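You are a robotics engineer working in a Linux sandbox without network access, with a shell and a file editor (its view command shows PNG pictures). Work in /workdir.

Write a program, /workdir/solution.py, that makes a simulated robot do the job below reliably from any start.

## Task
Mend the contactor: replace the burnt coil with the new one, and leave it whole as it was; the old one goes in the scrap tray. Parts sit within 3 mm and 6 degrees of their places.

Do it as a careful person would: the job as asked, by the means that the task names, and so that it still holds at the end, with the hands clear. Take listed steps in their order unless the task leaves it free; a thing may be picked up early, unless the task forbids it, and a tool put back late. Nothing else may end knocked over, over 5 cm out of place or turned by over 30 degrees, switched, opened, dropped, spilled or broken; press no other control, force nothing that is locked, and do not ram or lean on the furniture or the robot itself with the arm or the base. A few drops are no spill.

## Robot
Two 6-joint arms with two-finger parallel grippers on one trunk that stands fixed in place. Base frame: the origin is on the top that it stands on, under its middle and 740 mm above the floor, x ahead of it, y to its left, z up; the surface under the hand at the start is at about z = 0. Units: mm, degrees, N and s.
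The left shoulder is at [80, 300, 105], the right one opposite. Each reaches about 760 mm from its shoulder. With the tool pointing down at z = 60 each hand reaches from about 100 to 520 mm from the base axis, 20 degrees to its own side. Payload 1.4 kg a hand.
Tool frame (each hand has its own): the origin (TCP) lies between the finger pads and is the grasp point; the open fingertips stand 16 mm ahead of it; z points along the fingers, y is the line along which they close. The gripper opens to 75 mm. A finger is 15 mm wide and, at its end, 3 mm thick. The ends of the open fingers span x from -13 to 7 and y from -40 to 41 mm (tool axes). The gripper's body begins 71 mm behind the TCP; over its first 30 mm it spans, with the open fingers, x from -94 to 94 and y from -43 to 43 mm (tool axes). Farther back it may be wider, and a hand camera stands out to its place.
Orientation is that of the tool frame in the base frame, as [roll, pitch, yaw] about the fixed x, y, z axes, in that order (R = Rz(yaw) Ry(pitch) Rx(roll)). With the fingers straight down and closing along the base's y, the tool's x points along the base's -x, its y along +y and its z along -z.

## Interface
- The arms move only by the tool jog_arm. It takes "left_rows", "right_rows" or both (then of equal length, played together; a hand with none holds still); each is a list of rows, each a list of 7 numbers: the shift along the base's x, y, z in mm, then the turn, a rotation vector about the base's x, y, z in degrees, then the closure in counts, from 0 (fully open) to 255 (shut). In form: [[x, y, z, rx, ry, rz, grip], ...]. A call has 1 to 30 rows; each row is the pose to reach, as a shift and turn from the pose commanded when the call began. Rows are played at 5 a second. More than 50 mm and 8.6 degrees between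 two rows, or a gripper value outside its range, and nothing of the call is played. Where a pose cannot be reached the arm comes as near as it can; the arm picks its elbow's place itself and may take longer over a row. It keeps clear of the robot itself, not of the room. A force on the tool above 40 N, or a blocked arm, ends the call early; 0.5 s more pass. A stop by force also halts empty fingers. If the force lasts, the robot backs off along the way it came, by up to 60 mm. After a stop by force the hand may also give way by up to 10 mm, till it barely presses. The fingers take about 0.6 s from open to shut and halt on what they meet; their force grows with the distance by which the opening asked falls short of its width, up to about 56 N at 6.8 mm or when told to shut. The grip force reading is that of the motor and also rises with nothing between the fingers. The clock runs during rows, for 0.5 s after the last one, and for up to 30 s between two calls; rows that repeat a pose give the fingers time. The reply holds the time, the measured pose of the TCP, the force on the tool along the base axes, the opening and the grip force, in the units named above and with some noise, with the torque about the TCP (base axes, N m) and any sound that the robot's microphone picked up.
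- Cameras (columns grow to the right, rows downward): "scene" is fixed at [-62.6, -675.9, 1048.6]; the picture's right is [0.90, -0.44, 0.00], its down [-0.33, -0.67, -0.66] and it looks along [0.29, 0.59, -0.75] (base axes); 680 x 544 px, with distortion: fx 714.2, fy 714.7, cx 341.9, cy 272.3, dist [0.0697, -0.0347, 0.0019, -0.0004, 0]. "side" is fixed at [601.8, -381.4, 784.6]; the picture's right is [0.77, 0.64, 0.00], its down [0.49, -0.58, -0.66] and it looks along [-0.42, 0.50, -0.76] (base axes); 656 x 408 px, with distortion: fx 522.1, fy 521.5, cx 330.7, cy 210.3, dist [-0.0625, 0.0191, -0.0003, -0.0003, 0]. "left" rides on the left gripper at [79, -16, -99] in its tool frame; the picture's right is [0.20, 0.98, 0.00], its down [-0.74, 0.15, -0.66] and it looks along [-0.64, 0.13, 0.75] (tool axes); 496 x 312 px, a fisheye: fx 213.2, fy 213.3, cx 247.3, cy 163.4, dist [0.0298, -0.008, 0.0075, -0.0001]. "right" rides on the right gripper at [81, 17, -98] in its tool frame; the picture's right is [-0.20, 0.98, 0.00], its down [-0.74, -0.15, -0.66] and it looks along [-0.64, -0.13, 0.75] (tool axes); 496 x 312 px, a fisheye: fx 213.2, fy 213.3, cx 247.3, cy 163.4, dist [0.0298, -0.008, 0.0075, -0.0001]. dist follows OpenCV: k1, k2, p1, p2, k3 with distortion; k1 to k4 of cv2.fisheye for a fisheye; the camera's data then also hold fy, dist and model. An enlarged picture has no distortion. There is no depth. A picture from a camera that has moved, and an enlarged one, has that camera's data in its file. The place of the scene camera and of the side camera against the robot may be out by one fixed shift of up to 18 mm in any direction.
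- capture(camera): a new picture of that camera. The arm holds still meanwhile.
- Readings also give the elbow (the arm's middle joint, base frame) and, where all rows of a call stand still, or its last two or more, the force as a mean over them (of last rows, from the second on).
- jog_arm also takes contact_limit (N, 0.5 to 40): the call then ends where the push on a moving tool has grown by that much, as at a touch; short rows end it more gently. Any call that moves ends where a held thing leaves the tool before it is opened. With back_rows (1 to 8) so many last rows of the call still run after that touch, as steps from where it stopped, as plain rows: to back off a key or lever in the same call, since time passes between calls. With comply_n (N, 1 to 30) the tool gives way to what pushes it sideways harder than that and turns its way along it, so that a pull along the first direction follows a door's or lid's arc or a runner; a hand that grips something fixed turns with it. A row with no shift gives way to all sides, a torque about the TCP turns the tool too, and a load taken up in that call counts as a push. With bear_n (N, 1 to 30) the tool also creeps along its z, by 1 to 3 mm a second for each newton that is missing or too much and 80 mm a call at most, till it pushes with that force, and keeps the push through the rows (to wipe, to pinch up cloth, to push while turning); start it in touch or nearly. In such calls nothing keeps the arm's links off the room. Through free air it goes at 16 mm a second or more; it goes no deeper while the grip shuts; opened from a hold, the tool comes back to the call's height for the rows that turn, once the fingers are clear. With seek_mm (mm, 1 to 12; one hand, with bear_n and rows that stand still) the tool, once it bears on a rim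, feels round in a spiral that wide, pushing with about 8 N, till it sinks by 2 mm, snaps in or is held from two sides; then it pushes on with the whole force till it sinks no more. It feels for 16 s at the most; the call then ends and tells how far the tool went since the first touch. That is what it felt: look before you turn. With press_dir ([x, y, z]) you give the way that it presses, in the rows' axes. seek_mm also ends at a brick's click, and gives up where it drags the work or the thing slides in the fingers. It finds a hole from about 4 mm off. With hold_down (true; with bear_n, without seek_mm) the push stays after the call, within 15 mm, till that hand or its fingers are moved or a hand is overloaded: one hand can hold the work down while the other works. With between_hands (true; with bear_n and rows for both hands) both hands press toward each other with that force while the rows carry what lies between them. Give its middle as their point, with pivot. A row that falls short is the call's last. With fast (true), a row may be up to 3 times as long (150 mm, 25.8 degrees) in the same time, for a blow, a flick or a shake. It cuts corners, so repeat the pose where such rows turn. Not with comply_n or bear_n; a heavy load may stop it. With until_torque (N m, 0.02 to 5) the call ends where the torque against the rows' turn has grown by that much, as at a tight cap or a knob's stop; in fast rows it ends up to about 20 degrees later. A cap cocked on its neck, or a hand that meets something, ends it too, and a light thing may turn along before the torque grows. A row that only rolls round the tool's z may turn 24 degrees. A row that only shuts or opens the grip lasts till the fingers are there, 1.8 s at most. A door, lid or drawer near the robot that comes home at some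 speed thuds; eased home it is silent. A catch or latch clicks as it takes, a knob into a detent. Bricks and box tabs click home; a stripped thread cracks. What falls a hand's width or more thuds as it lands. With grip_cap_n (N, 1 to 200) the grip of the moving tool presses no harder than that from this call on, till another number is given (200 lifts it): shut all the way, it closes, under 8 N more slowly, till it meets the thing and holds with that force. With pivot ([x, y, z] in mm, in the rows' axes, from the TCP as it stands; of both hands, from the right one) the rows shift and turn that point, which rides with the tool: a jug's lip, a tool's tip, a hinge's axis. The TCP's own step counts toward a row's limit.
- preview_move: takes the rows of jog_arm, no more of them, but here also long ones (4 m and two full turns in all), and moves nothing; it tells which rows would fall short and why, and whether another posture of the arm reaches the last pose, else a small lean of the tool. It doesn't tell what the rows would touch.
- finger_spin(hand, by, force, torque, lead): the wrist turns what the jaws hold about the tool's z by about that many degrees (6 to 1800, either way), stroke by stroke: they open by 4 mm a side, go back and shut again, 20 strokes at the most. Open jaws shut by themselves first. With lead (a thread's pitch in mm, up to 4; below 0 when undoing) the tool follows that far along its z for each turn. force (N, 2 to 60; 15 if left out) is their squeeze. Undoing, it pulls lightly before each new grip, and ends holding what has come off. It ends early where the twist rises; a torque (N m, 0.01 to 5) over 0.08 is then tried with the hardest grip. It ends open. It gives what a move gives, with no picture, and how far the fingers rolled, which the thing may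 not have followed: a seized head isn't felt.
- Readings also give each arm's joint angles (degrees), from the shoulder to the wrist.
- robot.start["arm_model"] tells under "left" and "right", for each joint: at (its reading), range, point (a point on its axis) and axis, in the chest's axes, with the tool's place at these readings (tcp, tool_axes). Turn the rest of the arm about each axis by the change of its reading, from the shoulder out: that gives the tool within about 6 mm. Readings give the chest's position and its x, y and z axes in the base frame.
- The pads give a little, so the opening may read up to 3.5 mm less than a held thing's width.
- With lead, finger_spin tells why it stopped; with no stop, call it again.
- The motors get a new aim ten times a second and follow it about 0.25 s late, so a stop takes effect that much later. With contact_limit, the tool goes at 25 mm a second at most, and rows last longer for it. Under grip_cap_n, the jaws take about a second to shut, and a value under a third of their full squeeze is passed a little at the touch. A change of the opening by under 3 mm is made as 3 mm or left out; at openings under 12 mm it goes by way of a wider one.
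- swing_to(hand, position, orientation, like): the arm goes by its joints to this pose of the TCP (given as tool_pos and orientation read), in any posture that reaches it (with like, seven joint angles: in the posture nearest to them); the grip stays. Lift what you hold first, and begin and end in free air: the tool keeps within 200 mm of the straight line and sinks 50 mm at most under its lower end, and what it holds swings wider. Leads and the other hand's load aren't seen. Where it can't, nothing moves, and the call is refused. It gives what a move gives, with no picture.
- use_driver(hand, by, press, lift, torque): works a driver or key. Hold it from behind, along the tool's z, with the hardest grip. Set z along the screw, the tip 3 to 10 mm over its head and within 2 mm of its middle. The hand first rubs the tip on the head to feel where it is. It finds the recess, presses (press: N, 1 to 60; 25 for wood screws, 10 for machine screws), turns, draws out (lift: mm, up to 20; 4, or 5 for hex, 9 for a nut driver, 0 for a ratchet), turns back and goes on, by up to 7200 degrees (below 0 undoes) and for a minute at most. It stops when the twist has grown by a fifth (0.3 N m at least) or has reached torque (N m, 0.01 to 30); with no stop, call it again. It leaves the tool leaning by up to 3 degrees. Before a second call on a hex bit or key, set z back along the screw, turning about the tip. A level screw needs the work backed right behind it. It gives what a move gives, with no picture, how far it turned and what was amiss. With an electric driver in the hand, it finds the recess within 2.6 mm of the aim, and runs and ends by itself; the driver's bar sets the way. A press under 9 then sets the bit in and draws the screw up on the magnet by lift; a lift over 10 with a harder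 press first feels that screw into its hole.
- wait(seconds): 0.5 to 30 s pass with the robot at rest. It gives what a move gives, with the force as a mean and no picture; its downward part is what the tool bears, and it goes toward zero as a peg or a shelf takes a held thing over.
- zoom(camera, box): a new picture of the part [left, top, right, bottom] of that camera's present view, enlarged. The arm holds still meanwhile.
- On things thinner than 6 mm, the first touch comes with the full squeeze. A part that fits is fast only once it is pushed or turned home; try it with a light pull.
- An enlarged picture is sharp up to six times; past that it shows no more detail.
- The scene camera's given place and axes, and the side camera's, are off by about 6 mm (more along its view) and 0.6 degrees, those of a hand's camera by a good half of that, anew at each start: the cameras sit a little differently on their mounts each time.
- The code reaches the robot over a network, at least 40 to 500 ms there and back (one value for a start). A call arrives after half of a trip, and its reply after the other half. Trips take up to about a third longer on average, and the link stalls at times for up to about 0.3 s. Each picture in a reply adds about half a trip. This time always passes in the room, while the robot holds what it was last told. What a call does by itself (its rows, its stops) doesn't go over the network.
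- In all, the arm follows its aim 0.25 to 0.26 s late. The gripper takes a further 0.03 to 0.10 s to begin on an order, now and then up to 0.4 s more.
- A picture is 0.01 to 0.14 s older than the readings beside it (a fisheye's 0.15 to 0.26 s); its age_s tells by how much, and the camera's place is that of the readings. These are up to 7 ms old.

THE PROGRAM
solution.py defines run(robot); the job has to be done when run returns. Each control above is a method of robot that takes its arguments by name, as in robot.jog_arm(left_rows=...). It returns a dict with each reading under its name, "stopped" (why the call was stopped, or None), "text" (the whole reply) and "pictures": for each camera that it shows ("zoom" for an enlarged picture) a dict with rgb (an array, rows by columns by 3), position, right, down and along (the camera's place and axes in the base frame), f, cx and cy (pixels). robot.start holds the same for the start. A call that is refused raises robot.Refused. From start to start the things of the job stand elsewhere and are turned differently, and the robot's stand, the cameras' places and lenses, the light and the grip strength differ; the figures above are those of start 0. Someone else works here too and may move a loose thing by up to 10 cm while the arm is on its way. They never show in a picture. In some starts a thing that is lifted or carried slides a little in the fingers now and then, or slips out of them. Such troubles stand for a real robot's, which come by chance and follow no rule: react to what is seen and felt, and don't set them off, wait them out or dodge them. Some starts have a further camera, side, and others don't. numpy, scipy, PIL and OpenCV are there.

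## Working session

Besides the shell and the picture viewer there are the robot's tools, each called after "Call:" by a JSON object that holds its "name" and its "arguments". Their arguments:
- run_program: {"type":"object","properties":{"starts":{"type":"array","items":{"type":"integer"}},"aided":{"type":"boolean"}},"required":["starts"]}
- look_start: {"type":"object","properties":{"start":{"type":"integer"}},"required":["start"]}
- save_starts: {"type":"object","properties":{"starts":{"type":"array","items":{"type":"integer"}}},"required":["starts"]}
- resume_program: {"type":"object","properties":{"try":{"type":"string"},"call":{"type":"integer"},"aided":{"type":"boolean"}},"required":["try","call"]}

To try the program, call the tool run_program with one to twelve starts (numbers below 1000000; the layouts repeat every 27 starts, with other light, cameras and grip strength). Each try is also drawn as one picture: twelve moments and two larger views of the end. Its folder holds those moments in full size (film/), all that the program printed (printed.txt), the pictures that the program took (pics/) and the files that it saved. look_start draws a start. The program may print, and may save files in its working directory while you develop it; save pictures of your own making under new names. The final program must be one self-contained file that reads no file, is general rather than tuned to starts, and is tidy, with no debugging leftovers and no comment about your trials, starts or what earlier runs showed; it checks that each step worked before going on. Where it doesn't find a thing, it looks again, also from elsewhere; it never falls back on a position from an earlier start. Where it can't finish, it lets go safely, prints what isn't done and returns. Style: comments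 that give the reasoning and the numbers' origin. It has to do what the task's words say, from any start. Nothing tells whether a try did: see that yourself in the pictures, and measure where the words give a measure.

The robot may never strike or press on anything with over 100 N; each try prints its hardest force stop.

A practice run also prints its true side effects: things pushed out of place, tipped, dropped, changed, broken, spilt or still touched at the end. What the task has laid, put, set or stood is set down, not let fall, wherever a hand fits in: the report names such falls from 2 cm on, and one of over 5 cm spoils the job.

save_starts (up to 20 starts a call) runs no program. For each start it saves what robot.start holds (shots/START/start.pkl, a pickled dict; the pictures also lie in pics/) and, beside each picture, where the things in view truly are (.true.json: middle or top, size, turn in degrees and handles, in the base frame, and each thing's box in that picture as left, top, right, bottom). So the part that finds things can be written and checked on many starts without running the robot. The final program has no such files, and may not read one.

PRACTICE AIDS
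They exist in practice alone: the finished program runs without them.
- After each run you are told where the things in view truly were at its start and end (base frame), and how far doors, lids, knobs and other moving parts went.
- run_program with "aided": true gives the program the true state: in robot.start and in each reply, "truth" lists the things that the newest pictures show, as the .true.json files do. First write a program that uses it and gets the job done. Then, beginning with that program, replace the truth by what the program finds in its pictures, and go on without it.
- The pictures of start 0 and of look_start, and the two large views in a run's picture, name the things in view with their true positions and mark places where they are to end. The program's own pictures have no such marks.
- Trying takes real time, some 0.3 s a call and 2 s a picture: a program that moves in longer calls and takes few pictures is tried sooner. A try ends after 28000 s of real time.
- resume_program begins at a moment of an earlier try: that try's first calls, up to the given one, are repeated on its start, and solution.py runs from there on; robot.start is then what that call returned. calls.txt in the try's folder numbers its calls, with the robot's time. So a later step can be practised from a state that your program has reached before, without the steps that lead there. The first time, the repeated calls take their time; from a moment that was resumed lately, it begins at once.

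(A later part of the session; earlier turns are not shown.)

```bash
cd /workdir && cat src/c_vision.py src/d_kinematics.py
```

```text
# ----------------------------------------------------------------------------------------------
# Vision: a shape's edges are projected into a picture and drawn to the edges found there.
# ----------------------------------------------------------------------------------------------

class View:
    """A picture without distortion; T is the camera's pose, as well as it is known."""

    def __init__(self, picture, scale=1.0):
        self.rgb, self.f = cv2.resize(picture["rgb"], None, fx=scale, fy=scale, interpolation=cv2.INTER_AREA), scale * picture["f"]
        self.centre = (np.array([picture["cx"], picture["cy"]]) + 0.5) * scale - 0.5
        axes = np.array([picture["right"], picture["down"], picture["along"]]).T
        self.T = pose(Rotation.from_matrix(axes).as_matrix(), picture["position"])
        self.smooth = cv2.GaussianBlur(self.rgb.astype(np.float32), (0, 0), 0.7)

    def pixels(self, X):
        return X[..., :2] / np.maximum(X[..., 2:], 1e-3) * self.f + self.centre

    def rays(self, uv):
        return np.c_[(uv - self.centre) / self.f, np.ones(len(uv))]

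    def inside(self, uv, border=3):
        return ((uv > border) & (uv < np.array(self.rgb.shape[1::-1]) - 1 - border)).all(-1)

    def on_level(self, uv, z):
        """Where these pixels' rays cross the height z."""
        rays = self.rays(np.asarray(uv, float)) @ self.T[:3, :3].T
        return self.T[:3, 3] + rays * ((z - self.T[2, 3]) / np.minimum(rays[:, 2:], -1e-3))


class WideView(View):
    """A hand camera's whole picture, through its fisheye lens."""

    def __init__(self, picture):
        super().__init__(picture)
        self.dist = picture["dist"]

    def pixels(self, X):
        r = np.linalg.norm(X[..., :2], axis=-1, keepdims=True) + 1e-9
        angle = np.minimum(np.arctan2(r, X[..., 2:]), 1.5)
        return X[..., :2] / r * self.radius(angle) + self.centre

    def radius(self, angle):
        return self.f * angle * np.polyval([*self.dist[::-1], 1], angle ** 2)

    def rays(self, uv):
        angles, r = np.linspace(0, 1.5, 100), np.linalg.norm(uv - self.centre, axis=1)[:, None] + 1e-9
        return np.c_[(uv - self.centre) / r * np.tan(np.interp(r, self.radius(angles), angles)), np.ones(len(uv))]

    def shows(self, X):
        """The lens's round picture ends about 65 degrees from its axis, and is poor beyond 60."""
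        return self.inside(self.pixels(X)) & (X[..., 2] > 0.5 * np.linalg.norm(X, axis=-1))

    def box_for(self, X):
        """The box to enlarge so that these points show, as far as they lie within the lens's angle.

        An enlargement is the undistorted square round the box's corners, which towards the lens's rim is
        much wider than the box. So the box's sides are moved till its corners span just the points.
        """
        def sides(span):
            (left, top), (right, bottom), (x, y) = *span, span.mean(0)
            uv = self.pixels(np.array([(left, y, 1), (x, top, 1), (right, y, 1), (x, bottom, 1)]))
            return uv[range(4), [0, 1, 0, 1]].reshape(2, 2)
        flat = X[:, :2] / np.maximum(X[:, 2:], 1e-3)
        flat /= np.maximum(np.linalg.norm(flat, axis=1)[:, None] / np.tan(np.radians(60)), 1)
        wanted = sides(np.array([flat.min(0), flat.max(0)])) + [[-5], [5]]
        box, limit = wanted.copy(), np.array(self.rgb.shape[1::-1])
        for _ in range(20):
            corners = self.rays(np.array([(u, v) for u in box[:, 0] for v in box[:, 1]]))[:, :2]
            box += 0.4 * (wanted - sides(np.array([corners.min(0), corners.max(0)])))
            low = np.clip(np.minimum(box[0], box.mean(0) - 12), 0, limit - 24)
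            box = np.array([low, np.clip(box[1], low + 24, limit)])
        return [int(round(v)) for v in box.ravel()]


def trace(scene, rays):
    """Depth, colour, normal and index of what each ray meets; scene lists (shape, pose in the camera)."""
    depth, normal = np.full(len(rays), np.inf), np.zeros((len(rays), 3))
    colour, which = np.tile(np.array(MAT, float), (len(rays), 1)), np.full(len(rays), -1)
    for k, (shape, T) in enumerate(scene):
        corners = apply(T, shape.hull)
        near = np.arange(len(rays))
        if corners[:, 2].min() > 1:
            flat = corners[:, :2] / corners[:, 2:]
            near = np.flatnonzero(((rays[:, :2] >= flat.min(0)) & (rays[:, :2] <= flat.max(0))).all(1))
        if len(near) and corners[:, 2].max() > 1:
            d, c, n = shape.cast(inv(T)[:3, 3], rays[near] @ T[:3, :3])
            first = d < depth[near]
            i = near[first]
            depth[i], colour[i], normal[i], which[i] = d[first], c[first], n[first] @ T[:3, :3].T, k
    return depth, colour, normal, which


def hue(colour):
    """Colour without its brightness; the added 30 keeps the grain of dark pixels out of it."""
    return (colour + 10) / (colour.sum(-1, keepdims=True) + 30)


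class Edges:
    """The edge points of a shape that a view should show, with the colours due on their two sides."""

    def __init__(self, view, shape, T, others=()):
        scene = [(shape, T), *others]
        X, along = shape.outline(T)
        uv = view.pixels(X)
        tangent = view.pixels(X + 0.01 * along) - uv
        length = np.linalg.norm(tangent, axis=1)
        # An edge that points at the camera has no direction in the picture.
        i = np.flatnonzero((X[:, 2] > 20) & view.inside(uv) & (length > 0.002 * view.f / np.abs(X[:, 2])))
        i = i[trace(scene, view.rays(uv[i]))[0] > X[i, 2] - 0.35]
        normal = np.c_[-tangent[i, 1], tangent[i, 0]] / length[i, None]
        a, b = (trace(scene, view.rays(uv[i] + s * 0.8 * normal)) for s in (-1, 1))
        # It shows only where colour, facing or depth differ across it.
        real = ((np.abs(a[1] - b[1]).max(1) > 1) | (np.linalg.norm(a[2] - b[2], axis=1) > 0.9)
                | (np.abs(np.minimum(a[0], 1e4) - np.minimum(b[0], 1e4)) > 5))
        self.view, self.X, self.uv, self.normal = view, X[i][real], uv[i][real], normal[real]
        before, after = a[1][real], b[1][real]
        # Shading changes brightness up to about twofold, so only a larger step has a sure sign.
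        ratio = np.log(after.sum(1) / before.sum(1))
        self.brighter = np.sign(ratio) * (np.abs(ratio) > 0.75)
        step = hue(after) - hue(before)
        self.tint = step * (np.linalg.norm(step, axis=1) > 0.07)[:, None]
        self.sure = (self.brighter != 0) | self.tint.any(1)

    def __len__(self):
        return len(self.X)

    def candidates(self, reach, count):
        """Offsets (pixels, along the normal) and weights of the best edges within reach of each point."""
        s = np.arange(-reach - 2, reach + 3.0)
        tangent = np.c_[self.normal[:, 1], -self.normal[:, 0]]
        strip = 0
        for k in (-1.5, 0, 1.5):
            at = (self.uv[:, None] + s[:, None] * self.normal[:, None] + k * tangent[:, None]).astype(np.float32)
            strip = strip + cv2.remap(self.view.smooth, at[..., 0], at[..., 1], cv2.INTER_LINEAR,
                                      borderMode=cv2.BORDER_REPLICATE) / 3
        slope = (strip[:, 2:] - strip[:, :-2]) / 2
        right = slope.sum(2) * self.brighter[:, None] >= 0
        right &= np.einsum("nsk,nk->ns", hue(strip[:, 2:]) - hue(strip[:, :-2]), self.tint) >= 0
        r = np.linalg.norm(slope, axis=2)
        a, b, c = r[:, :-2], r[:, 1:-1], r[:, 2:]
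        # 2.5 grey levels a pixel is above the grain; from 6 on, more contrast adds little weight.
        strength = np.where((b >= a) & (b > c) & (b > 2.5) & right[:, 1:-1], b, 0)
        pick = np.arange(len(r))[:, None], np.argsort(-strength, axis=1)[:, :count]
        strength = strength[pick]
        fine = 0.5 * (a - c)[pick] / np.minimum((a - 2 * b + c)[pick], -1e-6) * (strength > 0)
        return pick[1] - reach + fine, strength / (strength + 6)

    def jacobian(self, T):
        """Pixels along each normal for a small twist of the frame T."""
        X, n = self.X, self.normal
        g = self.view.f * np.c_[n / X[:, 2:], -(n * X[:, :2]).sum(1) / X[:, 2] ** 2]
        return np.c_[g @ T[:3, :3], np.radians(np.cross(X - T[:3, 3], g)) @ T[:3, :3]]


class Fit:
    """The pose T of a shape in a camera's frame, from a guess and the spread of its error.

    The spread is six standard deviations (or a 6 x 6 root of the covariance) for the shift and turn
    of the frame `about`, which is given in the shape's own frame. quality is the share of the edges
    that were found where the result puts them.
    """

    def __init__(self, view, shape, guess, spread, others=(), about=np.eye(4), wide=1):
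        root = np.diag(spread) if np.ndim(spread) == 1 else np.asarray(spread)
        frame0 = frame = guess @ about
        self.T, self.quality, self.count, self.information = guess, 0.0, 0, np.zeros((6, 6))
        for reach in [None] * wide + [8, 4]:
            edges = Edges(view, shape, frame @ inv(about), others)
            if len(edges) < 12:
                self.quality, self.count = 0.0, 0
                return
            plain = edges.jacobian(frame)
            self.J, self.prior = plain @ root, np.linalg.solve(root, untwist(inv(frame0) @ frame))
            # Neighbouring points share their errors, so they count as 120 independent ones at most.
            self.share = min(1, 120 / len(edges))
            if reach is None:
                u = self.search(edges)
            else:
                self.offsets, self.weights = edges.candidates(reach, 3)
                u, _, weight, found = self.refine(np.zeros(6), reach / 3, 0.9)
                judged = edges.sure if edges.sure.sum() >= 30 else np.ones(len(edges), bool)
                # A few points fit something by chance, so ten more count as not found.
                self.quality, self.count = (found[judged] > 0.15).sum() / (judged.sum() + 10), len(edges)
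                self.information = plain.T @ (plain * weight[:, None])
            frame = frame @ twist(root @ u)
            self.T = frame @ inv(about)

    @property
    def merit(self):
        """To choose between fits: one that hides most of the shape behind something has little to get wrong."""
        return self.quality * self.count / (self.count + 100)

    def beats(self, likelier):
        """Whether this fit is so clearly the better one that it replaces that of a likelier pose."""
        return likelier is None or self.merit > likelier.merit + 0.06

    def refine(self, u, first, last):
        """Least squares with soft matches, whose width in pixels shrinks from first to last."""
        for width in np.geomspace(first, last, 8):
            match = self.weights * np.exp(-0.5 * ((self.offsets - (self.J @ u)[:, None]) / width) ** 2)
            total = match.sum(1)
            weight = total / (total + 0.1) * self.share / width ** 2
            aim = (match * self.offsets).sum(1) / (total + 1e-9)
            u = np.linalg.solve(self.J.T @ (self.J * weight[:, None]) + np.eye(6),
                                self.J.T @ (weight * aim) - self.prior)
        found = match.max(1)
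        return u, found.sum() * self.share - 0.5 * ((u + self.prior) ** 2).sum(), weight, found

    def search(self, edges):
        """Scores many poses within the spread and refines the best, so that a near edge cannot trap the fit."""
        reach = int(np.clip(2.5 * np.linalg.norm(self.J, axis=1).max(), 6, 60))
        self.offsets, self.weights = edges.candidates(reach, 8)
        random = np.random.default_rng(0)
        trials = 1.2 * random.normal(size=(3000, 6))
        trials[0] = 0
        width, some = max(1.5, reach / 10), random.permutation(len(edges))[:300]
        grid = np.arange(-reach - 1, reach + 2)
        table = (self.weights[some, :, None] * np.exp(-0.5 * ((grid - self.offsets[some, :, None]) / width) ** 2)).max(1)
        table[:, [0, -1]] = 0
        at = np.clip(np.rint(trials @ self.J[some].T).astype(int) + reach + 1, 0, len(grid) - 1)
        best = np.argsort(-table[np.arange(len(some)), at].sum(1))[:20]
        return max((self.refine(trials[k], width, 1.2) for k in best), key=lambda r: r[1])[0]


# ----------------------------------------------------------------------------------------------
# An arm: a turntable, three parallel joints and a two-joint wrist, so it can be solved in closed form.
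# ----------------------------------------------------------------------------------------------

def signed_angle(a, b, axis):
    """The turn about the axis that takes a towards b (radians); any of them may be an array of vectors."""
    along = (a * axis).sum(-1) * (b * axis).sum(-1)
    return np.arctan2((np.cross(a, b) * axis).sum(-1), (a * b).sum(-1) - along)


def rotations(axis, angle):
    return Rotation.from_rotvec(axis * angle[:, None]).as_matrix()


class Kinematics:
    """Joint angles and tool poses in the base frame; one of them or an array at a time."""

    def __init__(self, start, name):
        model, chest = start["arm_model"][name], np.array(start["chest position"])
        real = np.linalg.norm(model["axis"], axis=1) > 0.5  # one of the seven listed joints is a blank
        self.at, self.limits = np.array(model["at"])[real], np.array(model["range"])[real]
        self.points, axes = np.array(model["point"])[real] + chest, np.array(model["axis"])[real]
        self.axes = axes / np.linalg.norm(axes, axis=1)[:, None]
        self.tool = pose(Rotation.from_matrix(np.array(model["tool_axes"]).T).as_matrix(), model["tcp"] + chest)
        # The last two axes meet in the wrist's middle, which lies in the arm's upright plane.
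        self.wrist = self.points[5] + self.axes[5] * (self.axes[5] @ (self.points[4] - self.points[5]))
        self.points[4] = self.wrist
        self.normal = self.axes[1]
        self.outward = np.cross(self.normal, UP)

    def links(self, q):
        """How each of the six links has moved from where the model lists it."""
        T, moves = np.eye(4), []
        for point, axis, angle in zip(self.points, self.axes, np.radians(np.atleast_2d(q) - self.at).T):
            step = np.tile(np.eye(4), (len(angle), 1, 1))
            step[:, :3, :3] = rotations(axis, angle)
            step[:, :3, 3] = point - step[:, :3, :3] @ point
            T = T @ step
            moves.append(T)
        return moves

    def forward(self, q):
        return (self.links(q)[-1] @ self.tool).reshape(np.shape(q)[:-1] + (4, 4))

    def joints(self, tools):
        """Joint angles; too far gives a straight elbow. Two more rounds take out what the model's rounding leaves."""
        aims = wanted = np.reshape(tools, (-1, 4, 4))
        for _ in range(2):
            aims = aims @ inv(self.forward(self.solve(aims))) @ wanted
        return self.solve(aims).reshape(np.shape(tools)[:-2] + (6,))

    def solve(self, tools):
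        foot = self.points[0]
        R = tools[:, :3, :3] @ self.tool[:3, :3].T
        wrist = tools[:, :3, 3] + R @ (self.wrist - self.tool[:3, 3])
        swing = signed_angle(self.wrist - foot, wrist - foot, UP)
        back = rotations(UP, -swing)
        R, planar = back @ R, np.einsum("nij,nj->ni", back, wrist - foot) + foot
        roll_axis = R @ self.axes[5]
        tip = signed_angle(self.axes[5], roll_axis, self.normal)
        tipped = rotations(self.normal, tip)
        yaw_axis = tipped @ self.axes[4]
        yaw = signed_angle(tipped @ self.axes[5], roll_axis, yaw_axis)
        roll = signed_angle(rotations(yaw_axis, yaw) @ tipped @ self.axes[4], R @ self.axes[4], roll_axis)

        def flat(v):
            """In the arm's plane, as a complex number whose angle grows with the parallel joints."""
            return v @ self.outward - 1j * v[..., 2]
        upper, fore = flat(self.points[2] - self.points[1]), flat(self.points[3] - self.points[2])
        reach = flat(planar - tipped @ (self.wrist - self.points[3]) - self.points[1])
        bend = (abs(reach) ** 2 - abs(upper) ** 2 - abs(fore) ** 2) / (2 * abs(upper) * abs(fore))
        elbow = np.arccos(np.clip(bend, -1, 1)) - np.angle(fore / upper)
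        shoulder = np.angle(reach / (upper + fore * np.exp(1j * elbow)))
        return self.at + np.degrees(np.c_[swing * self.axes[0, 2], shoulder, elbow, tip - shoulder - elbow, yaw, roll])
```

```bash
cd /workdir && cat src/e_hand.py
```

```text
# ----------------------------------------------------------------------------------------------
# A hand. Its readings are off by up to a centimetre and some degrees, so every sight of a known
# thing feeds a Kalman filter that holds the errors of the arm's foot, its joints and its tool.
# ----------------------------------------------------------------------------------------------

ERROR_SPREAD = np.r_[4, 4, 4, 1, 1, 1, [2] * 6, 3, 3, 3, 2, 2, 2]  # foot, joints, tool: 2 to 6 degrees in all
PLAY = 0.12  # degrees of backlash in a joint, which no reading shows
# Degrees by which each joint's command lies beyond it when it has turned down, and up (from the readings).
# The shoulder's friction grows with its load; its figures hold with the tool 330 mm out.
FRICTION = np.array([(-0.4, -1.0, -0.7, -0.45, -0.45, -0.4), (0.4, 0.55, 0.4, 0.45, 0.5, 0.45)])
STIFFNESS = np.array([70, 65, 70, 15, 15, 15])  # N m a radian: the force readings against the joints' lag
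SHOULDER = np.eye(6)[1]
FULL_OPENING = 75.0


class Trouble(Exception):
    """A step did not go as planned; the caller looks afresh and tries again."""


def aimed(position, pitch=0.0, yaw=0.0):
    """The tool pointing down, then pitched forward and turned about the vertical."""
    return shift(*position) @ spin(0, 0, yaw) @ spin(0, 180 - pitch, 0)


class Hand:
    def __init__(self, robot, name, side):
        self.robot, self.name, self.side = robot, name, side
        self.arm = Kinematics(robot.start, name)
        # The elbow is straight at about 15 degrees; past 131 the hand can meet its own arm (preview_move tells so).
        self.arm.limits[2] = 28, 131
        self.note(robot.start)
        self.command, self.grip = self.read, 0
        self.lens = WideView(robot.start["pictures"][name])
        self.listed_mount = self.mount = inv(self.read) @ self.lens.T
        self.error, self.doubt, self.q_seen = np.zeros(18), np.diag(ERROR_SPREAD ** 2.0), self.q
        self.friction = FRICTION
        self.mat = np.array(MAT, float)  # the mat's colour to this camera
        self.load, self.hold = None, None  # the part that it holds, and that part's pose in the tool's frame

    def note(self, reply):
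        turn = Rotation.from_euler("xyz", reply[self.name + "_orientation"], degrees=True)
        self.read = pose(turn.as_matrix(), reply[self.name + "_tool_pos"])
        self.q = self.arm.joints(self.read)
        self.width = reply[self.name + "_grip_width"]
        self.force = np.array(reply[self.name + "_contact_force"])

    # -- where it truly is

    def tool_at(self, q, error=None):
        error = self.error if error is None else error
        return twist(error[:6]) @ self.arm.forward(q + error[6:12]) @ twist(error[12:])

    def joints_for(self, tools):
        return self.arm.joints(inv(twist(self.error[:6])) @ tools @ inv(twist(self.error[12:]))) - self.error[6:12]

    def slack(self, q):
        """Degrees to the nearest joint limit; negative where out of reach."""
        return np.minimum(q - self.arm.limits[:, 0], self.arm.limits[:, 1] - q).min(-1)

    def within_limits(self, q, spare=1):
        """At its limit the wrist stops, and the tool pitches forward instead."""
        return np.clip(q, self.arm.limits[:, 0] + spare, self.arm.limits[:, 1] - spare)

    @property
    def tool(self):
        return self.tool_at(self.q)

    @property
    def camera(self):
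        return self.tool @ self.mount

    @property
    def skin(self):
        """Points on the fingers and the load, in the tool's frame."""
        fingers = finger_points(round(self.width))[::2]
        return np.vstack([fingers, apply(self.hold, self.load.skin)]) if self.load else fingers

    # -- seeing

    def zoom(self, points):
        """An enlarged view of these points of the room, no finer than the shapes are known: 4 pixels a mm."""
        X = apply(inv(self.camera), points)
        picture = self.robot.zoom(camera=self.name, box=self.lens.box_for(X))["pictures"]["zoom"]
        return self.placed(View(picture, np.clip(4 * X[:, 2].mean() / picture["f"], 0.3, 1)))

    def faces(self, point):
        return bool(self.lens.shows(apply(inv(self.camera), point)))

    def capture(self):
        view = self.placed(WideView(self.robot.capture(camera=self.name)["pictures"][self.name]))
        colours = view.smooth[:view.rgb.shape[0] // 2].reshape(-1, 3)  # the near half, where the mat prevails
        bluish = colours[(colours[:, 2] > 1.2 * colours[:, 0]) & (colours[:, 2] > 50)]
        if len(bluish) > 0.15 * len(colours):
            self.mat = np.median(bluish, axis=0)
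        return view

    def placed(self, view):
        """Takes the reading that comes with a picture, and gives the picture its true place."""
        self.read = view.T @ inv(self.listed_mount)
        self.q = self.arm.joints(self.read)
        # What the filter leaves out (backlash, flex) grows with the way that a joint has gone.
        way = np.abs(self.q - self.q_seen)
        self.doubt[6:12, 6:12] += np.diag(PLAY ** 2 + (0.012 * way) ** 2)
        view.T, self.q_seen = self.camera, self.q
        return view

    def find_mount(self):
        """The camera sits about 3 mm and 0.4 degrees off its listed place; the open fingers show where."""
        fingers = finger_shape(self.width)
        view = self.zoom(apply(self.tool, fingers.points))
        fit = Fit(view, fingers, inv(self.listed_mount), [3, 3, 3, 0.4, 0.4, 0.4], about=self.listed_mount)
        if fit.quality > 0.35:
            self.mount = inv(fit.T)
        return fit.quality > 0.35

    def in_front(self):
        """Fingers and load, as they stand before the camera."""
        scene = [(finger_shape(round(self.width)), inv(self.mount))]
        return scene + ([(self.load.shape, inv(self.mount) @ self.hold)] if self.load else [])

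    def measure(self, view, shape, T, freedom, others):
        """Fits a shape that should stand at T, give or take its freedom (six spreads, in the room's axes)."""
        about = inv(T) @ shift(*apply(T, shape.middle))
        guess = inv(self.camera) @ T
        J = np.array([untwist(inv(guess @ about) @ inv(self.tool_at(self.q, self.error + step) @ self.mount) @ T @ about)
                      for step in 0.01 * np.eye(18)]).T / 0.01
        spread = J @ self.doubt @ J.T + np.diag(np.square(freedom))
        scene = self.in_front() + [(other, inv(self.camera) @ place) for other, place in others]
        far = np.sqrt(np.trace(spread[:3, :3])) > 4
        fit = Fit(view, shape, guess, np.linalg.cholesky(spread), scene, about, wide=1 + far)
        gain = self.doubt @ J.T @ np.linalg.inv(spread)
        fit.error = self.error + gain @ untwist(inv(guess @ about) @ fit.T @ about)
        fit.doubt = self.doubt - gain @ (spread - np.linalg.inv(np.linalg.inv(spread) + fit.information)) @ gain.T
        fit.place = self.tool_at(self.q, fit.error) @ self.mount @ fit.T
        return fit

    def believe(self, fit):
        self.error, self.doubt = fit.error, (fit.doubt + fit.doubt.T) / 2

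    def anchor(self, move):
        """Moves the hand's idea of the room along the table, and leaves that much open till the next sight."""
        self.error[:6] = untwist(move @ twist(self.error[:6]))
        self.doubt[:6, :6] += np.diag(np.square([15, 15, 0, 0, 0, 2]))

    # -- moving

    def play(self, poses, **options):
        """Sends these poses (as the readings count them) as rows. Returns why it was stopped, if it was."""
        steps = np.vstack([line(a, b, 45, 8) for a, b in zip([self.command, *poses], poses)])
        for first in range(0, len(steps), 30):
            batch = steps[first:first + 30]
            rows = [[*map(float, between(self.command, T)), self.grip] for T in batch]
            self.reply = self.robot.jog_arm(**{self.name + "_rows": rows}, **options)
            self.note(self.reply)
            stop = self.reply["stopped"] or ("out of reach" if "out of reach" in self.reply["text"] else None)
            self.command = self.read if stop else batch[-1]
            # A joint's reading is off by some degrees, so its end may come sooner than the model says.
            for joint in set(re.findall(r"joint ([1-6]) at its end", self.reply["text"])):
                self.arm.limits[int(joint) - 1] += 4, -4
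            if stop:
                return stop
        return None

    def loading(self, q):
        """The factor on each joint's friction in these postures."""
        out = np.linalg.norm((self.arm.forward(q)[..., :3, 3] - self.arm.points[0])[..., :2], axis=-1)
        return 1 + np.multiply.outer(np.maximum(out / 330, 0.5) - 1, SHOULDER)

    def driven(self, q, sense=0):
        """What to command so that the joints, turning in this sense, come to q.

        With no sense a joint rests in the middle of its dead band, where it does not creep.
        """
        low, high = self.friction
        return self.arm.forward(q + self.loading(q) * (high + low + sense * (high - low)) / 2)

    def follow(self, path, pace, free=True):
        """Goes through these joint angles at `pace` mm a row, and rests. A free move tells about the friction."""
        corners = np.vstack([self.q, path])
        tools = self.arm.forward(corners)
        way = np.r_[0, np.cumsum([max(size(d[:3]), 4 * size(d[3:]), 1e-6) for d in map(between, tools, tools[1:])])]
        count = int(np.ceil(1.3 * way[-1] / pace))
        k = np.arange(count + 1) / count
        eased = way[-1] * (k - 0.12 * np.sin(2 * np.pi * k))
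        rows = np.array([np.interp(eased, way, joint) for joint in corners.T]).T
        sense = np.sign(np.diff(rows, axis=0)) * (np.ptp(corners, axis=0) > 0.07)
        led = self.driven(rows[1:], sense)
        stop = self.play([*led, led[-1], led[-1], self.driven(rows[-1])])
        if stop:
            raise Trouble(stop)
        if free:
            self.learn(rows[0], rows[-1], sense[-1])

    def learn(self, start, aim, sense):
        """Half of a joint's miss is chance, half is friction. One that has not moved at all needs more than its miss."""
        miss = aim - self.q
        if miss[3] > 1.5 and self.q[3] > self.arm.limits[3, 1] - 10:  # that is not friction but the wrist's end
            self.arm.limits[3, 1] = self.q[3]
            return
        stuck = (sense * (self.q - start) < 0.3 * sense * (aim - start)) & (sense * miss > 0.12)
        change = np.where(stuck, miss + 0.12 * sense, 0.5 * miss * ((sense != 0) | (np.abs(miss) > 0.3))) / self.loading(aim)
        low, high = np.clip(self.friction + change * np.array([sense <= 0, sense >= 0]), -3, 3)
        self.friction = np.array([np.where(sense > 0, np.minimum(low, high - 0.4), low),
                                  np.where(sense < 0, np.maximum(high, low + 0.4), high)])
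        if np.abs(self.friction).max() > 2.9:  # friction alone stays under 2 degrees
            raise Trouble("something is in the hand's way")

    def straight(self, goal, pace=8.0, free=True):
        """Goes along a straight line to a true pose; returns by how much it fell short."""
        path = self.joints_for(line(self.tool, goal))
        if self.slack(path).min() < min(self.slack(self.q), 0) - 4:
            raise Trouble("out of reach")
        self.follow(self.within_limits(path, -1), pace, free)
        return between(self.tool, goal)

    def rise(self, height):
        """Goes straight up to this height. With the wrist at its limit, it pitches forward about its load's foot."""
        foot = (self.tool @ self.hold if self.load else self.tool)[:3, 3]
        axis = np.cross(level(foot - self.arm.points[0]), UP)
        pitched = np.array([turned(self.tool, foot, pitch * axis) for pitch in np.arange(0, 20, 0.25)])
        steps = [self.joints_for(raised(pitched, lift)) for lift in np.arange(3, height - self.tool[2, 3] + 2, 3)]
        path = [q[self.slack(q) > 1][0] for q in steps if self.slack(q).max() > 1]
        if path:
            self.follow(path, pace=6, free=False)

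    def nudge(self, goal, point):
        """A small move that must be exact at this point of the room; repeated while the readings say that it helps.

        Each joint that moves comes to rest some 0.15 degrees off by chance. So only those are moved that
        leave the least error to be expected, with height and tilt counting less than the place.
        """
        weight = 1 / np.array([0.4, 0.4, 1.2, 1.0, 1.0, 0.7])

        def change(T):
            return weight * untwist(shift(*-point) @ T @ inv(self.tool) @ shift(*point))

        def outcome(joints):
            step = np.linalg.lstsq(J * joints, wanted, rcond=1e-6)[0]
            return size(wanted - J @ step) ** 2 + size(0.15 * J * joints) ** 2, list(step)
        if size(change(goal) / weight) > 9:
            self.straight(goal, pace=5)
        for attempt in range(4):
            J, wanted = np.array([change(T) for T in self.tool_at(self.q + 0.01 * np.eye(6))]).T / 0.01, change(goal)
            expected, step = min(outcome(joints) for joints in product((0, 1), repeat=6) if any(joints))
            if attempt and expected > size(wanted) ** 2 - 1.5 or size(wanted / weight) > 12:
                break
            self.follow([self.q + step], pace=4)

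    def lower(self, most, push=10):
        """Lets the tool down by `most` mm, or till it is held back by `push` mm (0.7 N each); returns whether it was.

        Near the table the shoulder alone moves it about straight down, and more evenly than several joints would.
        """
        q, top = self.q, self.tool[2, 3]
        step = SHOULDER / (top - self.tool_at(q + SHOULDER)[2, 3])
        for depth in np.arange(3, most + push + 4, 3):
            stop = self.play([self.driven(q + depth * step, SHOULDER)] * 2)
            if stop:
                raise Trouble(stop)
            sunk = top - self.tool[2, 3]
            if sunk > most or depth - sunk > push:
                break
        self.relax()
        return sunk <= most

    def leads(self, force):
        """By how much the joints' commands must run ahead for this force (a vector) and nothing else.

        A command that merely lies beyond the tool also twists it, which jams a part in its guides.
        """
        lever = np.degrees(self.tool_at(self.q + 0.01 * np.eye(6))[:, :3, 3] - self.tool[:3, 3]) / 0.01 / 1000
        return np.degrees(lever @ force / STIFFNESS)

    def bear(self, force):
        """Pulls or pushes with this force. Returns why it was stopped, if it was."""
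        return self.play([self.driven(self.q + self.leads(force))] * 2)

    def feel_round(self):
        """Bears down with 4 N and goes round a spiral, out to 3 mm and back, so that a part on a rim drops in."""
        turn = np.linspace(0, 3.5, 50)
        radius = np.minimum(turn, 6 * (3.5 - turn))
        tools = [shift(r * np.cos(a), r * np.sin(a), 0) @ self.tool for r, a in zip(radius, 2 * np.pi * turn)]
        self.follow(self.joints_for(np.array(tools)) + self.leads(-4 * UP), pace=2, free=False)
        self.relax()

    def relax(self):
        """Takes the command back to where the tool is, so that it no longer pushes."""
        self.play([self.driven(self.q)])

    def open(self, width=FULL_OPENING):
        self.grip, self.load = int(round(255 * (1 - min(width / FULL_OPENING, 1)))), None
        self.play([self.command] * 2)

    def shut(self, force):
        self.grip = 255
        self.play([self.command] * 6, grip_cap_n=force)
```

```bash
cd /workdir && cat src/f_bench.py
```

```text
# ----------------------------------------------------------------------------------------------
# The bench: what stands where, and how things are found on it.
# ----------------------------------------------------------------------------------------------

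CELL = 4  # mm; the chart of the table covers what the hands can reach and the leaflet behind it
CELLS = np.stack(np.meshgrid(np.arange(70, 760, CELL), np.arange(-620, 620, CELL), [0.0], indexing="ij"), -1)[:, :, 0]
FIXED = (0.05, 0.05, 0.05, 0.02, 0.02, 0.02)  # freedom of the bolted base, in mm and degrees
SEATED = (1.5, 1.5, 1.5, 2, 2, 3)
STANDING = (4, 4, 0.7, 0.7, 0.7, 5)
LOOSE = (6, 6, 0.5, 0.3, 0.3, 8)
ASKEW = (5, 5, 5, 7, 7, 8)
# A true fit finds 70 to 99 % of the edges, but a shape in a wrong lie can still find 60 %, and the spring even more.
GOOD, FAIR, SURE, CERTAIN = 0.45, 0.55, 0.7, 0.82
PAD = np.array([-4.0, 0, 6])  # the middle of the pads' outer part, in the tool's frame


class Thing:
    """Something on the table. Unless it is known, its pose T is only a guess; in a hand it has none."""

    def __init__(self, name, shape, T=None, bulk=None):
        self.name, self.shape, self.T, self.known = name, shape, T, T is not None
        self.bulk = bulk or [solid for solid in shape.solids if np.ptp(solid.points, axis=0).min() > 1]
        self.rests = [shift(-shape.middle[0], -shape.middle[1], 0)]  # how it may lie, its middle over the origin
        self.radius = size(shape.high - shape.low) / 2

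    def put_at(self, T, known=True):
        self.T, self.known = T, known

    def distance(self, points):
        """No more than each point's distance from the thing, and negative inside it."""
        local = self.T[:3, :3].T @ points.reshape(-1, 3).T - (self.T[:3, 3] @ self.T[:3, :3])[:, None]
        gap = np.maximum(self.shape.low[:, None] - local, local - self.shape.high[:, None]).max(0)
        near = gap < 70
        if near.any():
            close = local[:, near].T
            gap[near] = np.min([solid.distance(close) for solid in self.bulk], axis=0)
        return gap.reshape(points.shape[:-1])

    @property
    def middle(self):
        return apply(self.T, self.shape.middle)

    @property
    def heights(self):
        return apply(self.T, self.shape.hull)[:, 2]

    def grounded(self, turn):
        """The pose with this orientation that touches the table, its middle over the origin."""
        T = pose(turn[:3, :3]) @ shift(*-self.shape.middle)
        return raised(T, -apply(T, self.shape.hull)[:, 2].min())


# A way to hold a part: the line that the fingers close along, as a turn about its z (and a roll towards that),
# the part's width there, and the pads' height on it.
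Hold = namedtuple("Hold", "turn width height cost roll", defaults=[0, 0])


class Part(Thing):
    """A loose part.

    seat is the height of its foot in the contactor, and entry how far above that it meets its guides.
    It is best gripped with the hand pitched forward by pitch. It is as good as before when turned by symmetry.
    """

    def __init__(self, name, shape, seat, entry, holds, pitch, force=60, symmetry=180):
        hull = Solid(shape.hull, MAT, outlined=False)
        super().__init__(name, shape, bulk=[hull])
        self.seat, self.entry, self.force, self.symmetry = seat, entry, force, symmetry
        self.round = not shape.solids
        ways = []
        for hold, back, tilt in product(holds, (0, 180), range(-180, 180, 5)):
            grasp = raised(spin(hold.roll, 0, 0) @ aimed((0, 0, 0), tilt, hold.turn + back) @ shift(*-PAD), hold.height)
            fingers = apply(grasp, finger_points(hold.width + 1))
            if all(solid.distance(fingers).min() > -0.5 for solid in shape.solids):
                ways.append((grasp, hold.width, hold.cost + abs(tilt - pitch) / 10))
        self.grasps, self.widths, self.awkward = map(np.array, zip(*ways))
        steps = [np.linspace(a, b, int((b - a) / 10) + 2) for a, b in zip(shape.low, shape.high)]
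        grid = np.stack(np.meshgrid(*steps), -1).reshape(-1, 3)
        self.skin = np.vstack([shape.hull, grid[(hull.distance(grid) < 1) & (hull.distance(grid) > -6)]])
        # It can lie on each face of its hull that its middle stands well over. The spring's two ends are alike.
        for normal in hull.planes[np.argsort(-np.abs(hull.planes[:, :3]).max(1)), :3]:
            turn = Rotation.align_vectors([(0, 0, -1), (1, 0.3, 0)], [normal, (1, 0.3, 0.1)], weights=[1e6, 1])[0]
            lie = self.grounded(turn.as_matrix())
            corners = apply(lie, shape.hull)
            steady = ConvexHull(corners[corners[:, 2] < 0.2, :2]).equations[:, 2].max() < -0.8
            if steady and all(rest[2, :3] @ lie[2, :3] < 0.9 for rest in self.rests) and lean(lie) < 181 - 5 * self.round:
                self.rests.append(lie)

    def like(self, T, other):
        """The pose T, turned about the part's axis to the other's heading as far as that leaves the part the same."""
        turn = heading(inv(T) @ other)
        return T @ spin(0, 0, turn if self.round else self.symmetry * round(turn / self.symmetry))

    def toppling(self, lie):
        """Slants from which it drops onto this lie when let go: 0.65 of the way to where it would fall over."""
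        corners = apply(lie, self.shape.hull)
        foot, height = corners[corners[:, 2] < 0.1], apply(lie, self.shape.middle)[2]
        ways = [v / size(v) for v in np.vstack([lie[:3, :3].T, -lie[:3, :3].T]) * (1, 1, 0) if size(v) > 0.8]
        return [self.grounded(spin(*0.65 * np.degrees(np.arctan2((foot @ v).max(), height)) * np.cross(UP, v)) @ lie)
                for v in ways]


def unlike(seen, colour):
    """0 for pixels of this colour, 1 for clearly different ones. Shade counts for little, hue for much."""
    shade = np.log((seen.sum(-1) + 30) / (np.sum(colour, -1) + 30))
    return 1 - np.exp(-((hue(seen) - hue(np.asarray(colour, float))) ** 2).sum(-1) / 0.07 ** 2 - (shade / 0.9) ** 2)


def patches(mask, least=4):
    """The connected patches of a mask of the chart that are so many cells wide, each as the points of its cells."""
    count, labels = cv2.connectedComponents(cv2.morphologyEx(mask.astype(np.uint8), cv2.MORPH_OPEN, np.ones((least, least))))
    return [CELLS[labels == k] for k in range(1, count)]


def box_about(centre, radius, height):
    return np.array([(centre[0] + radius * np.cos(a), centre[1] + radius * np.sin(a), z)
                     for a in np.radians(np.arange(0, 360, 45)) for z in (0, height)])


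class Bench:
    def __init__(self):
        # Entries: the core's top is 26 mm over the coil's seat, the coil's ring 3 mm high, the carrier's
        # middle leg 14 mm long and the cover's guide walls 40 mm high. The pads' heights keep the fingertips
        # over the base's rim and the coil's ring. The wrist can only lift the cover clear when pitched by
        # 20 degrees or more. The costly holds are for a part that has fallen over. A harder squeeze than
        # 20 N can shoot the round spring out of the fingers.
        coil = [Hold(0, 46, 19.5), Hold(90, 38, 19.5)]
        spring = [Hold(turn, 30, 17) for turn in range(0, 180, 15)] + [Hold(0, 20, 10, cost=10, roll=90)]
        self.old = Part("burnt coil", OLD_COIL, 20, 26, coil, 20)
        self.new = Part("new coil", NEW_COIL, 20, 26, coil, 20)
        self.spring = Part("spring", SPRING, 48, 3, spring, 15, force=20, symmetry=15)
        self.carrier = Part("carrier", CARRIER, 54, 14, [Hold(0, 40, 31), Hold(90, 62, 14, cost=5)], 15, symmetry=360)
        self.cover = Part("cover", COVER, 24, 40, [Hold(0, 56, 55), Hold(90, 45, 80, cost=5)], 20, symmetry=360)
        self.parts = [self.old, self.new, self.spring, self.carrier, self.cover]
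        self.base, self.tray = Thing("base", BASE), Thing("scrap tray", TRAY)
        # The chart gives the leaflet's place to about 8 mm, so it gets that much more room.
        self.leaflet = Thing("leaflet", Shape([Solid(LEAFLET.hull * (1.08, 1.04, 1.02), WHITE, False)]))
        self.stand = Thing("robot", STAND, np.eye(4))
        self.things = [self.base, self.tray, self.leaflet, self.stand, *self.parts]
        self.clutter = []  # whatever else stands on the table
        self.sights = []  # wide views, each with the hand's mat colour and what that hand had before its camera
        self.bare = np.zeros(CELLS.shape[:2], bool)

    def seat(self, part):
        return self.base.T @ shift(0, 0, part.seat)

    def standing(self, but=None):
        return [thing for thing in self.things + self.clutter if thing.T is not None and thing is not but]

    def scene(self, but=None):
        return [(thing.shape, thing.T) for thing in self.things if thing.known and thing is not but]

    def clearance(self, points, but=None):
        return np.min([thing.distance(points) for thing in self.standing(but)], axis=0)

    # -- the chart

    def glance(self, hand):
        self.sights.append((hand.capture(), hand.mat, hand.in_front()))

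    def colours(self, view, mat, height=0):
        """The colour that a view shows at each cell, in the light that makes the mat look as listed."""
        X = apply(inv(view.T), CELLS + (0, 0, height))
        uv = view.pixels(X).astype(np.float32)
        return cv2.remap(view.smooth, uv[..., 0], uv[..., 1], cv2.INTER_LINEAR) * (MAT / mat), view.shows(X), X

    def yellow_patches(self, height):
        """Yellow things in the newest sight, as they would lie at this height."""
        seen, shown, _ = self.colours(*self.sights[-1][:2], height)
        yellow = shown & (seen[..., 1] > 1.7 * seen[..., 2] + 10) & (np.abs(seen[..., 0] / (seen[..., 1] + 1) - 1.15) < 0.3)
        return patches(cv2.morphologyEx(yellow.astype(np.uint8), cv2.MORPH_CLOSE, np.ones((3, 3))), least=1)

    def judge(self, view, mat, in_front):
        """The cells that a sight shows as mat, those that no known thing comes near hiding, and its dark spots."""
        seen, shown, X = self.colours(view, mat)
        hidden = np.zeros_like(shown)
        scene = in_front + [(shape, inv(view.T) @ T) for shape, T in self.scene()]
        hidden[shown] = trace(scene, X[shown] / X[shown][:, 2:])[3] >= 0
        light = np.clip(seen.mean(-1), 0, 255).astype(np.uint8)
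        like_mat = (np.linalg.norm(hue(seen) - hue(np.array(MAT)), axis=-1) < 0.04) & (light > 0.4 * np.mean(MAT))
        clear = shown & (cv2.dilate(hidden.astype(np.uint8), np.ones((5, 5))) == 0)
        # Shadows are wide and soft, while the spring is a small dark spot of almost the mat's hue.
        return shown & ~hidden & like_mat, clear, clear & (light < 0.8 * cv2.medianBlur(light, 17))

    def chart(self):
        """Marks the bare mat. Returns the middles of the patches that neither it nor a known thing accounts for."""
        mat, clear, dark = np.sum([self.judge(*sight) for sight in self.sights], axis=0)
        self.bare = (mat > 0) & (dark <= 0.55 * clear)
        # A larger patch is the table's edge, and a farther one is out of the hands' way.
        found = [patch for patch in patches((clear > 0) & ~self.bare)
                 if np.ptp(patch, axis=0).max() < 260 and patch[:, 0].min() < 560]
        # What is not known is taken as 55 mm high, and as a little wider than it shows.
        self.clutter = [Thing("something", Shape([Solid(np.vstack([patch + corner for corner in box_about((0, 0), 10, 55)]),
                                                        GREY, False)]), np.eye(4)) for patch in found]
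        return [patch.mean(0) for patch in found]

    def strike_out(self, centre, radius):
        self.bare &= np.linalg.norm(CELLS[..., :2] - centre[:2], axis=-1) > radius

    def still_bare(self, hand, centre, radius):
        """Whether the mat is free there, as far as the hand can see past its load."""
        mat, clear, _ = self.judge(hand.capture(), hand.mat, hand.in_front())
        return not patches(clear & ~mat & (np.linalg.norm(CELLS[..., :2] - centre[:2], axis=-1) < radius))

    def place_leaflet(self):
        """Its foot is a rectangle without bare mat inside and with much of it along the front and the ends."""
        best, middle = 0, np.array(self.bare.shape[::-1]) / 2
        depth, length = (int(side / CELL) for side in (LEAFLET.high - LEAFLET.low)[:2])
        for angle in range(-40, 41):
            M = cv2.getRotationMatrix2D(tuple(middle), -angle, 1)
            bare = cv2.warpAffine(self.bare.astype(np.float32), M, self.bare.shape[::-1])
            inner, outer = (cv2.boxFilter(bare, -1, (length + 2 * band, depth + 2 * band), normalize=False,
                                          borderType=cv2.BORDER_CONSTANT) for band in (0, 3))
            score = outer - 2 * inner
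            if score.max() > best:
                row, column = np.unravel_index(score.argmax(), score.shape)
                column, row = cv2.invertAffineTransform(M) @ (column, row, 1)
                best = score.max()
                self.leaflet.put_at(shift(*(CELLS[0, 0] + (CELL * row, CELL * column, 0))) @ spin(0, 0, angle))

    # -- single things

    def lies(self, thing, centre):
        """Lists of the ways in which a thing may lie near a point, likeliest first, each with its freedom."""
        def headed(rests, step):
            return [spin(0, 0, turn) @ rest for rest in rests for turn in range(0, 360, step)]
        yield headed(thing.rests[:1], 15), LOOSE
        if isinstance(thing, Part) and thing.T is not None:
            # It may have come down on the contactor, at any height and tilted a little.
            near = size((centre - self.base.middle)[:2]) < 150
            slants = [spin(x, y, z) @ thing.T for x, y in ((0, 0), (20, 0), (-20, 0), (0, 20), (0, -20)) for z in (-25, 0, 25)]
            yield [raised(thing.grounded(T), z) for T in slants for z in range(0, 101 if near else 1, 16)], ASKEW
            yield headed(thing.rests[1:], 20), ASKEW
            if near:
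                yield [raised(T, z) for T in headed(thing.rests, 30) for z in (20, 42, 64)], ASKEW

    def recognise(self, hand, thing, centre, reach, lists):
        """Looks for a thing within reach of a point, in these lies. Returns a fit, or None.

        Its picture in each lie is slid over a close view; the best few matches are then fitted.
        """
        n, others = 124, self.scene(but=thing)
        top = max(thing.shape.high[2], 0 if thing.T is None else thing.heights.max())
        view = hand.zoom(box_about(centre, reach + 0.7 * thing.radius, top))
        seen = cv2.resize(view.smooth, (n, n), interpolation=cv2.INTER_AREA) * (MAT / hand.mat)
        uv = (np.stack(np.meshgrid(np.arange(n), np.arange(n)), -1).reshape(-1, 2) + 0.5) * view.rgb.shape[1::-1] / n - 0.5
        rays = view.rays(uv)
        depth, behind, _, _ = trace([(shape, inv(view.T) @ T) for shape, T in others] + hand.in_front(), rays)
        # For each pixel: how high up the known thing is that it shows, and how ill that explains its colour.
        cover = view.T[2, 3] + np.minimum(depth, 1e4) * np.minimum(rays @ view.T[2, :3], -1e-3)
        unexplained = unlike(seen, behind.reshape(n, n, 3))

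        @lru_cache(maxsize=None)
        def gain(colour, height):
            """What each pixel gains by this colour; 0.2 is allowed for the perspective, which changes as it slides."""
            return ((unexplained - unlike(seen, colour) + 0.2) * (cover.reshape(n, n) < height)).astype(np.float32)

        def match(lie):
            middle = np.r_[centre[:2], apply(lie, thing.shape.middle)[2]]
            anchor = np.abs(uv - view.pixels(apply(inv(view.T), middle))).sum(1).argmin()
            places = view.on_level(uv, middle[2])
            _, colours, _, hit = trace([(thing.shape, inv(view.T) @ shift(*centre[:2], 0) @ lie)], rays)
            score = np.zeros((n, n))
            for colour in map(tuple, np.unique(colours[hit == 0], axis=0)):
                mask = ((colours == colour).all(1) & (hit == 0)).reshape(n, n).astype(np.float32)
                score += cv2.filter2D(gain(WIRES if colour == STEEL else colour, round(middle[2]) + 8), -1, mask,
                                      anchor=(int(anchor % n), int(anchor // n)), borderType=cv2.BORDER_CONSTANT)
            score = np.where(np.linalg.norm(places - middle, axis=1) < reach, score.ravel(), 0)
            return score.max() * (score.max() > 0.1 * (hit == 0).sum()), shift(*places[score.argmax(), :2], 0) @ lie

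        def candidates():
            # A part that has slid down into the contactor shows too little to be matched, so its way is tried first.
            if isinstance(thing, Part) and thing.T is not None and size((thing.middle - self.base.T[:3, 3])[:2]) < 40:
                yield [raised(thing.like(self.seat(thing), thing.T), z) for z in range(0, thing.entry + 4, 4)], SEATED
            for lies, freedom in lists:
                matches = sorted(map(match, lies), key=lambda found: -found[0])[:8 if freedom is ASKEW else 4]
                yield [T for score, T in matches if score > 0], freedom
        best = None
        for places, freedom in candidates():
            fits = [hand.measure(view, thing.shape, T, freedom, others) for T in places]
            fit = max(fits, key=lambda fit: fit.merit, default=None)
            if fit and fit.quality > GOOD:
                close = hand.zoom(apply(fit.place, thing.shape.hull))
                for _ in range(2):
                    fit = hand.measure(close, thing.shape, fit.place, freedom, others)
                if fit.quality > SURE and fit.beats(best):
                    best = fit
            if best and best.quality > CERTAIN:
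                break
        return best
```

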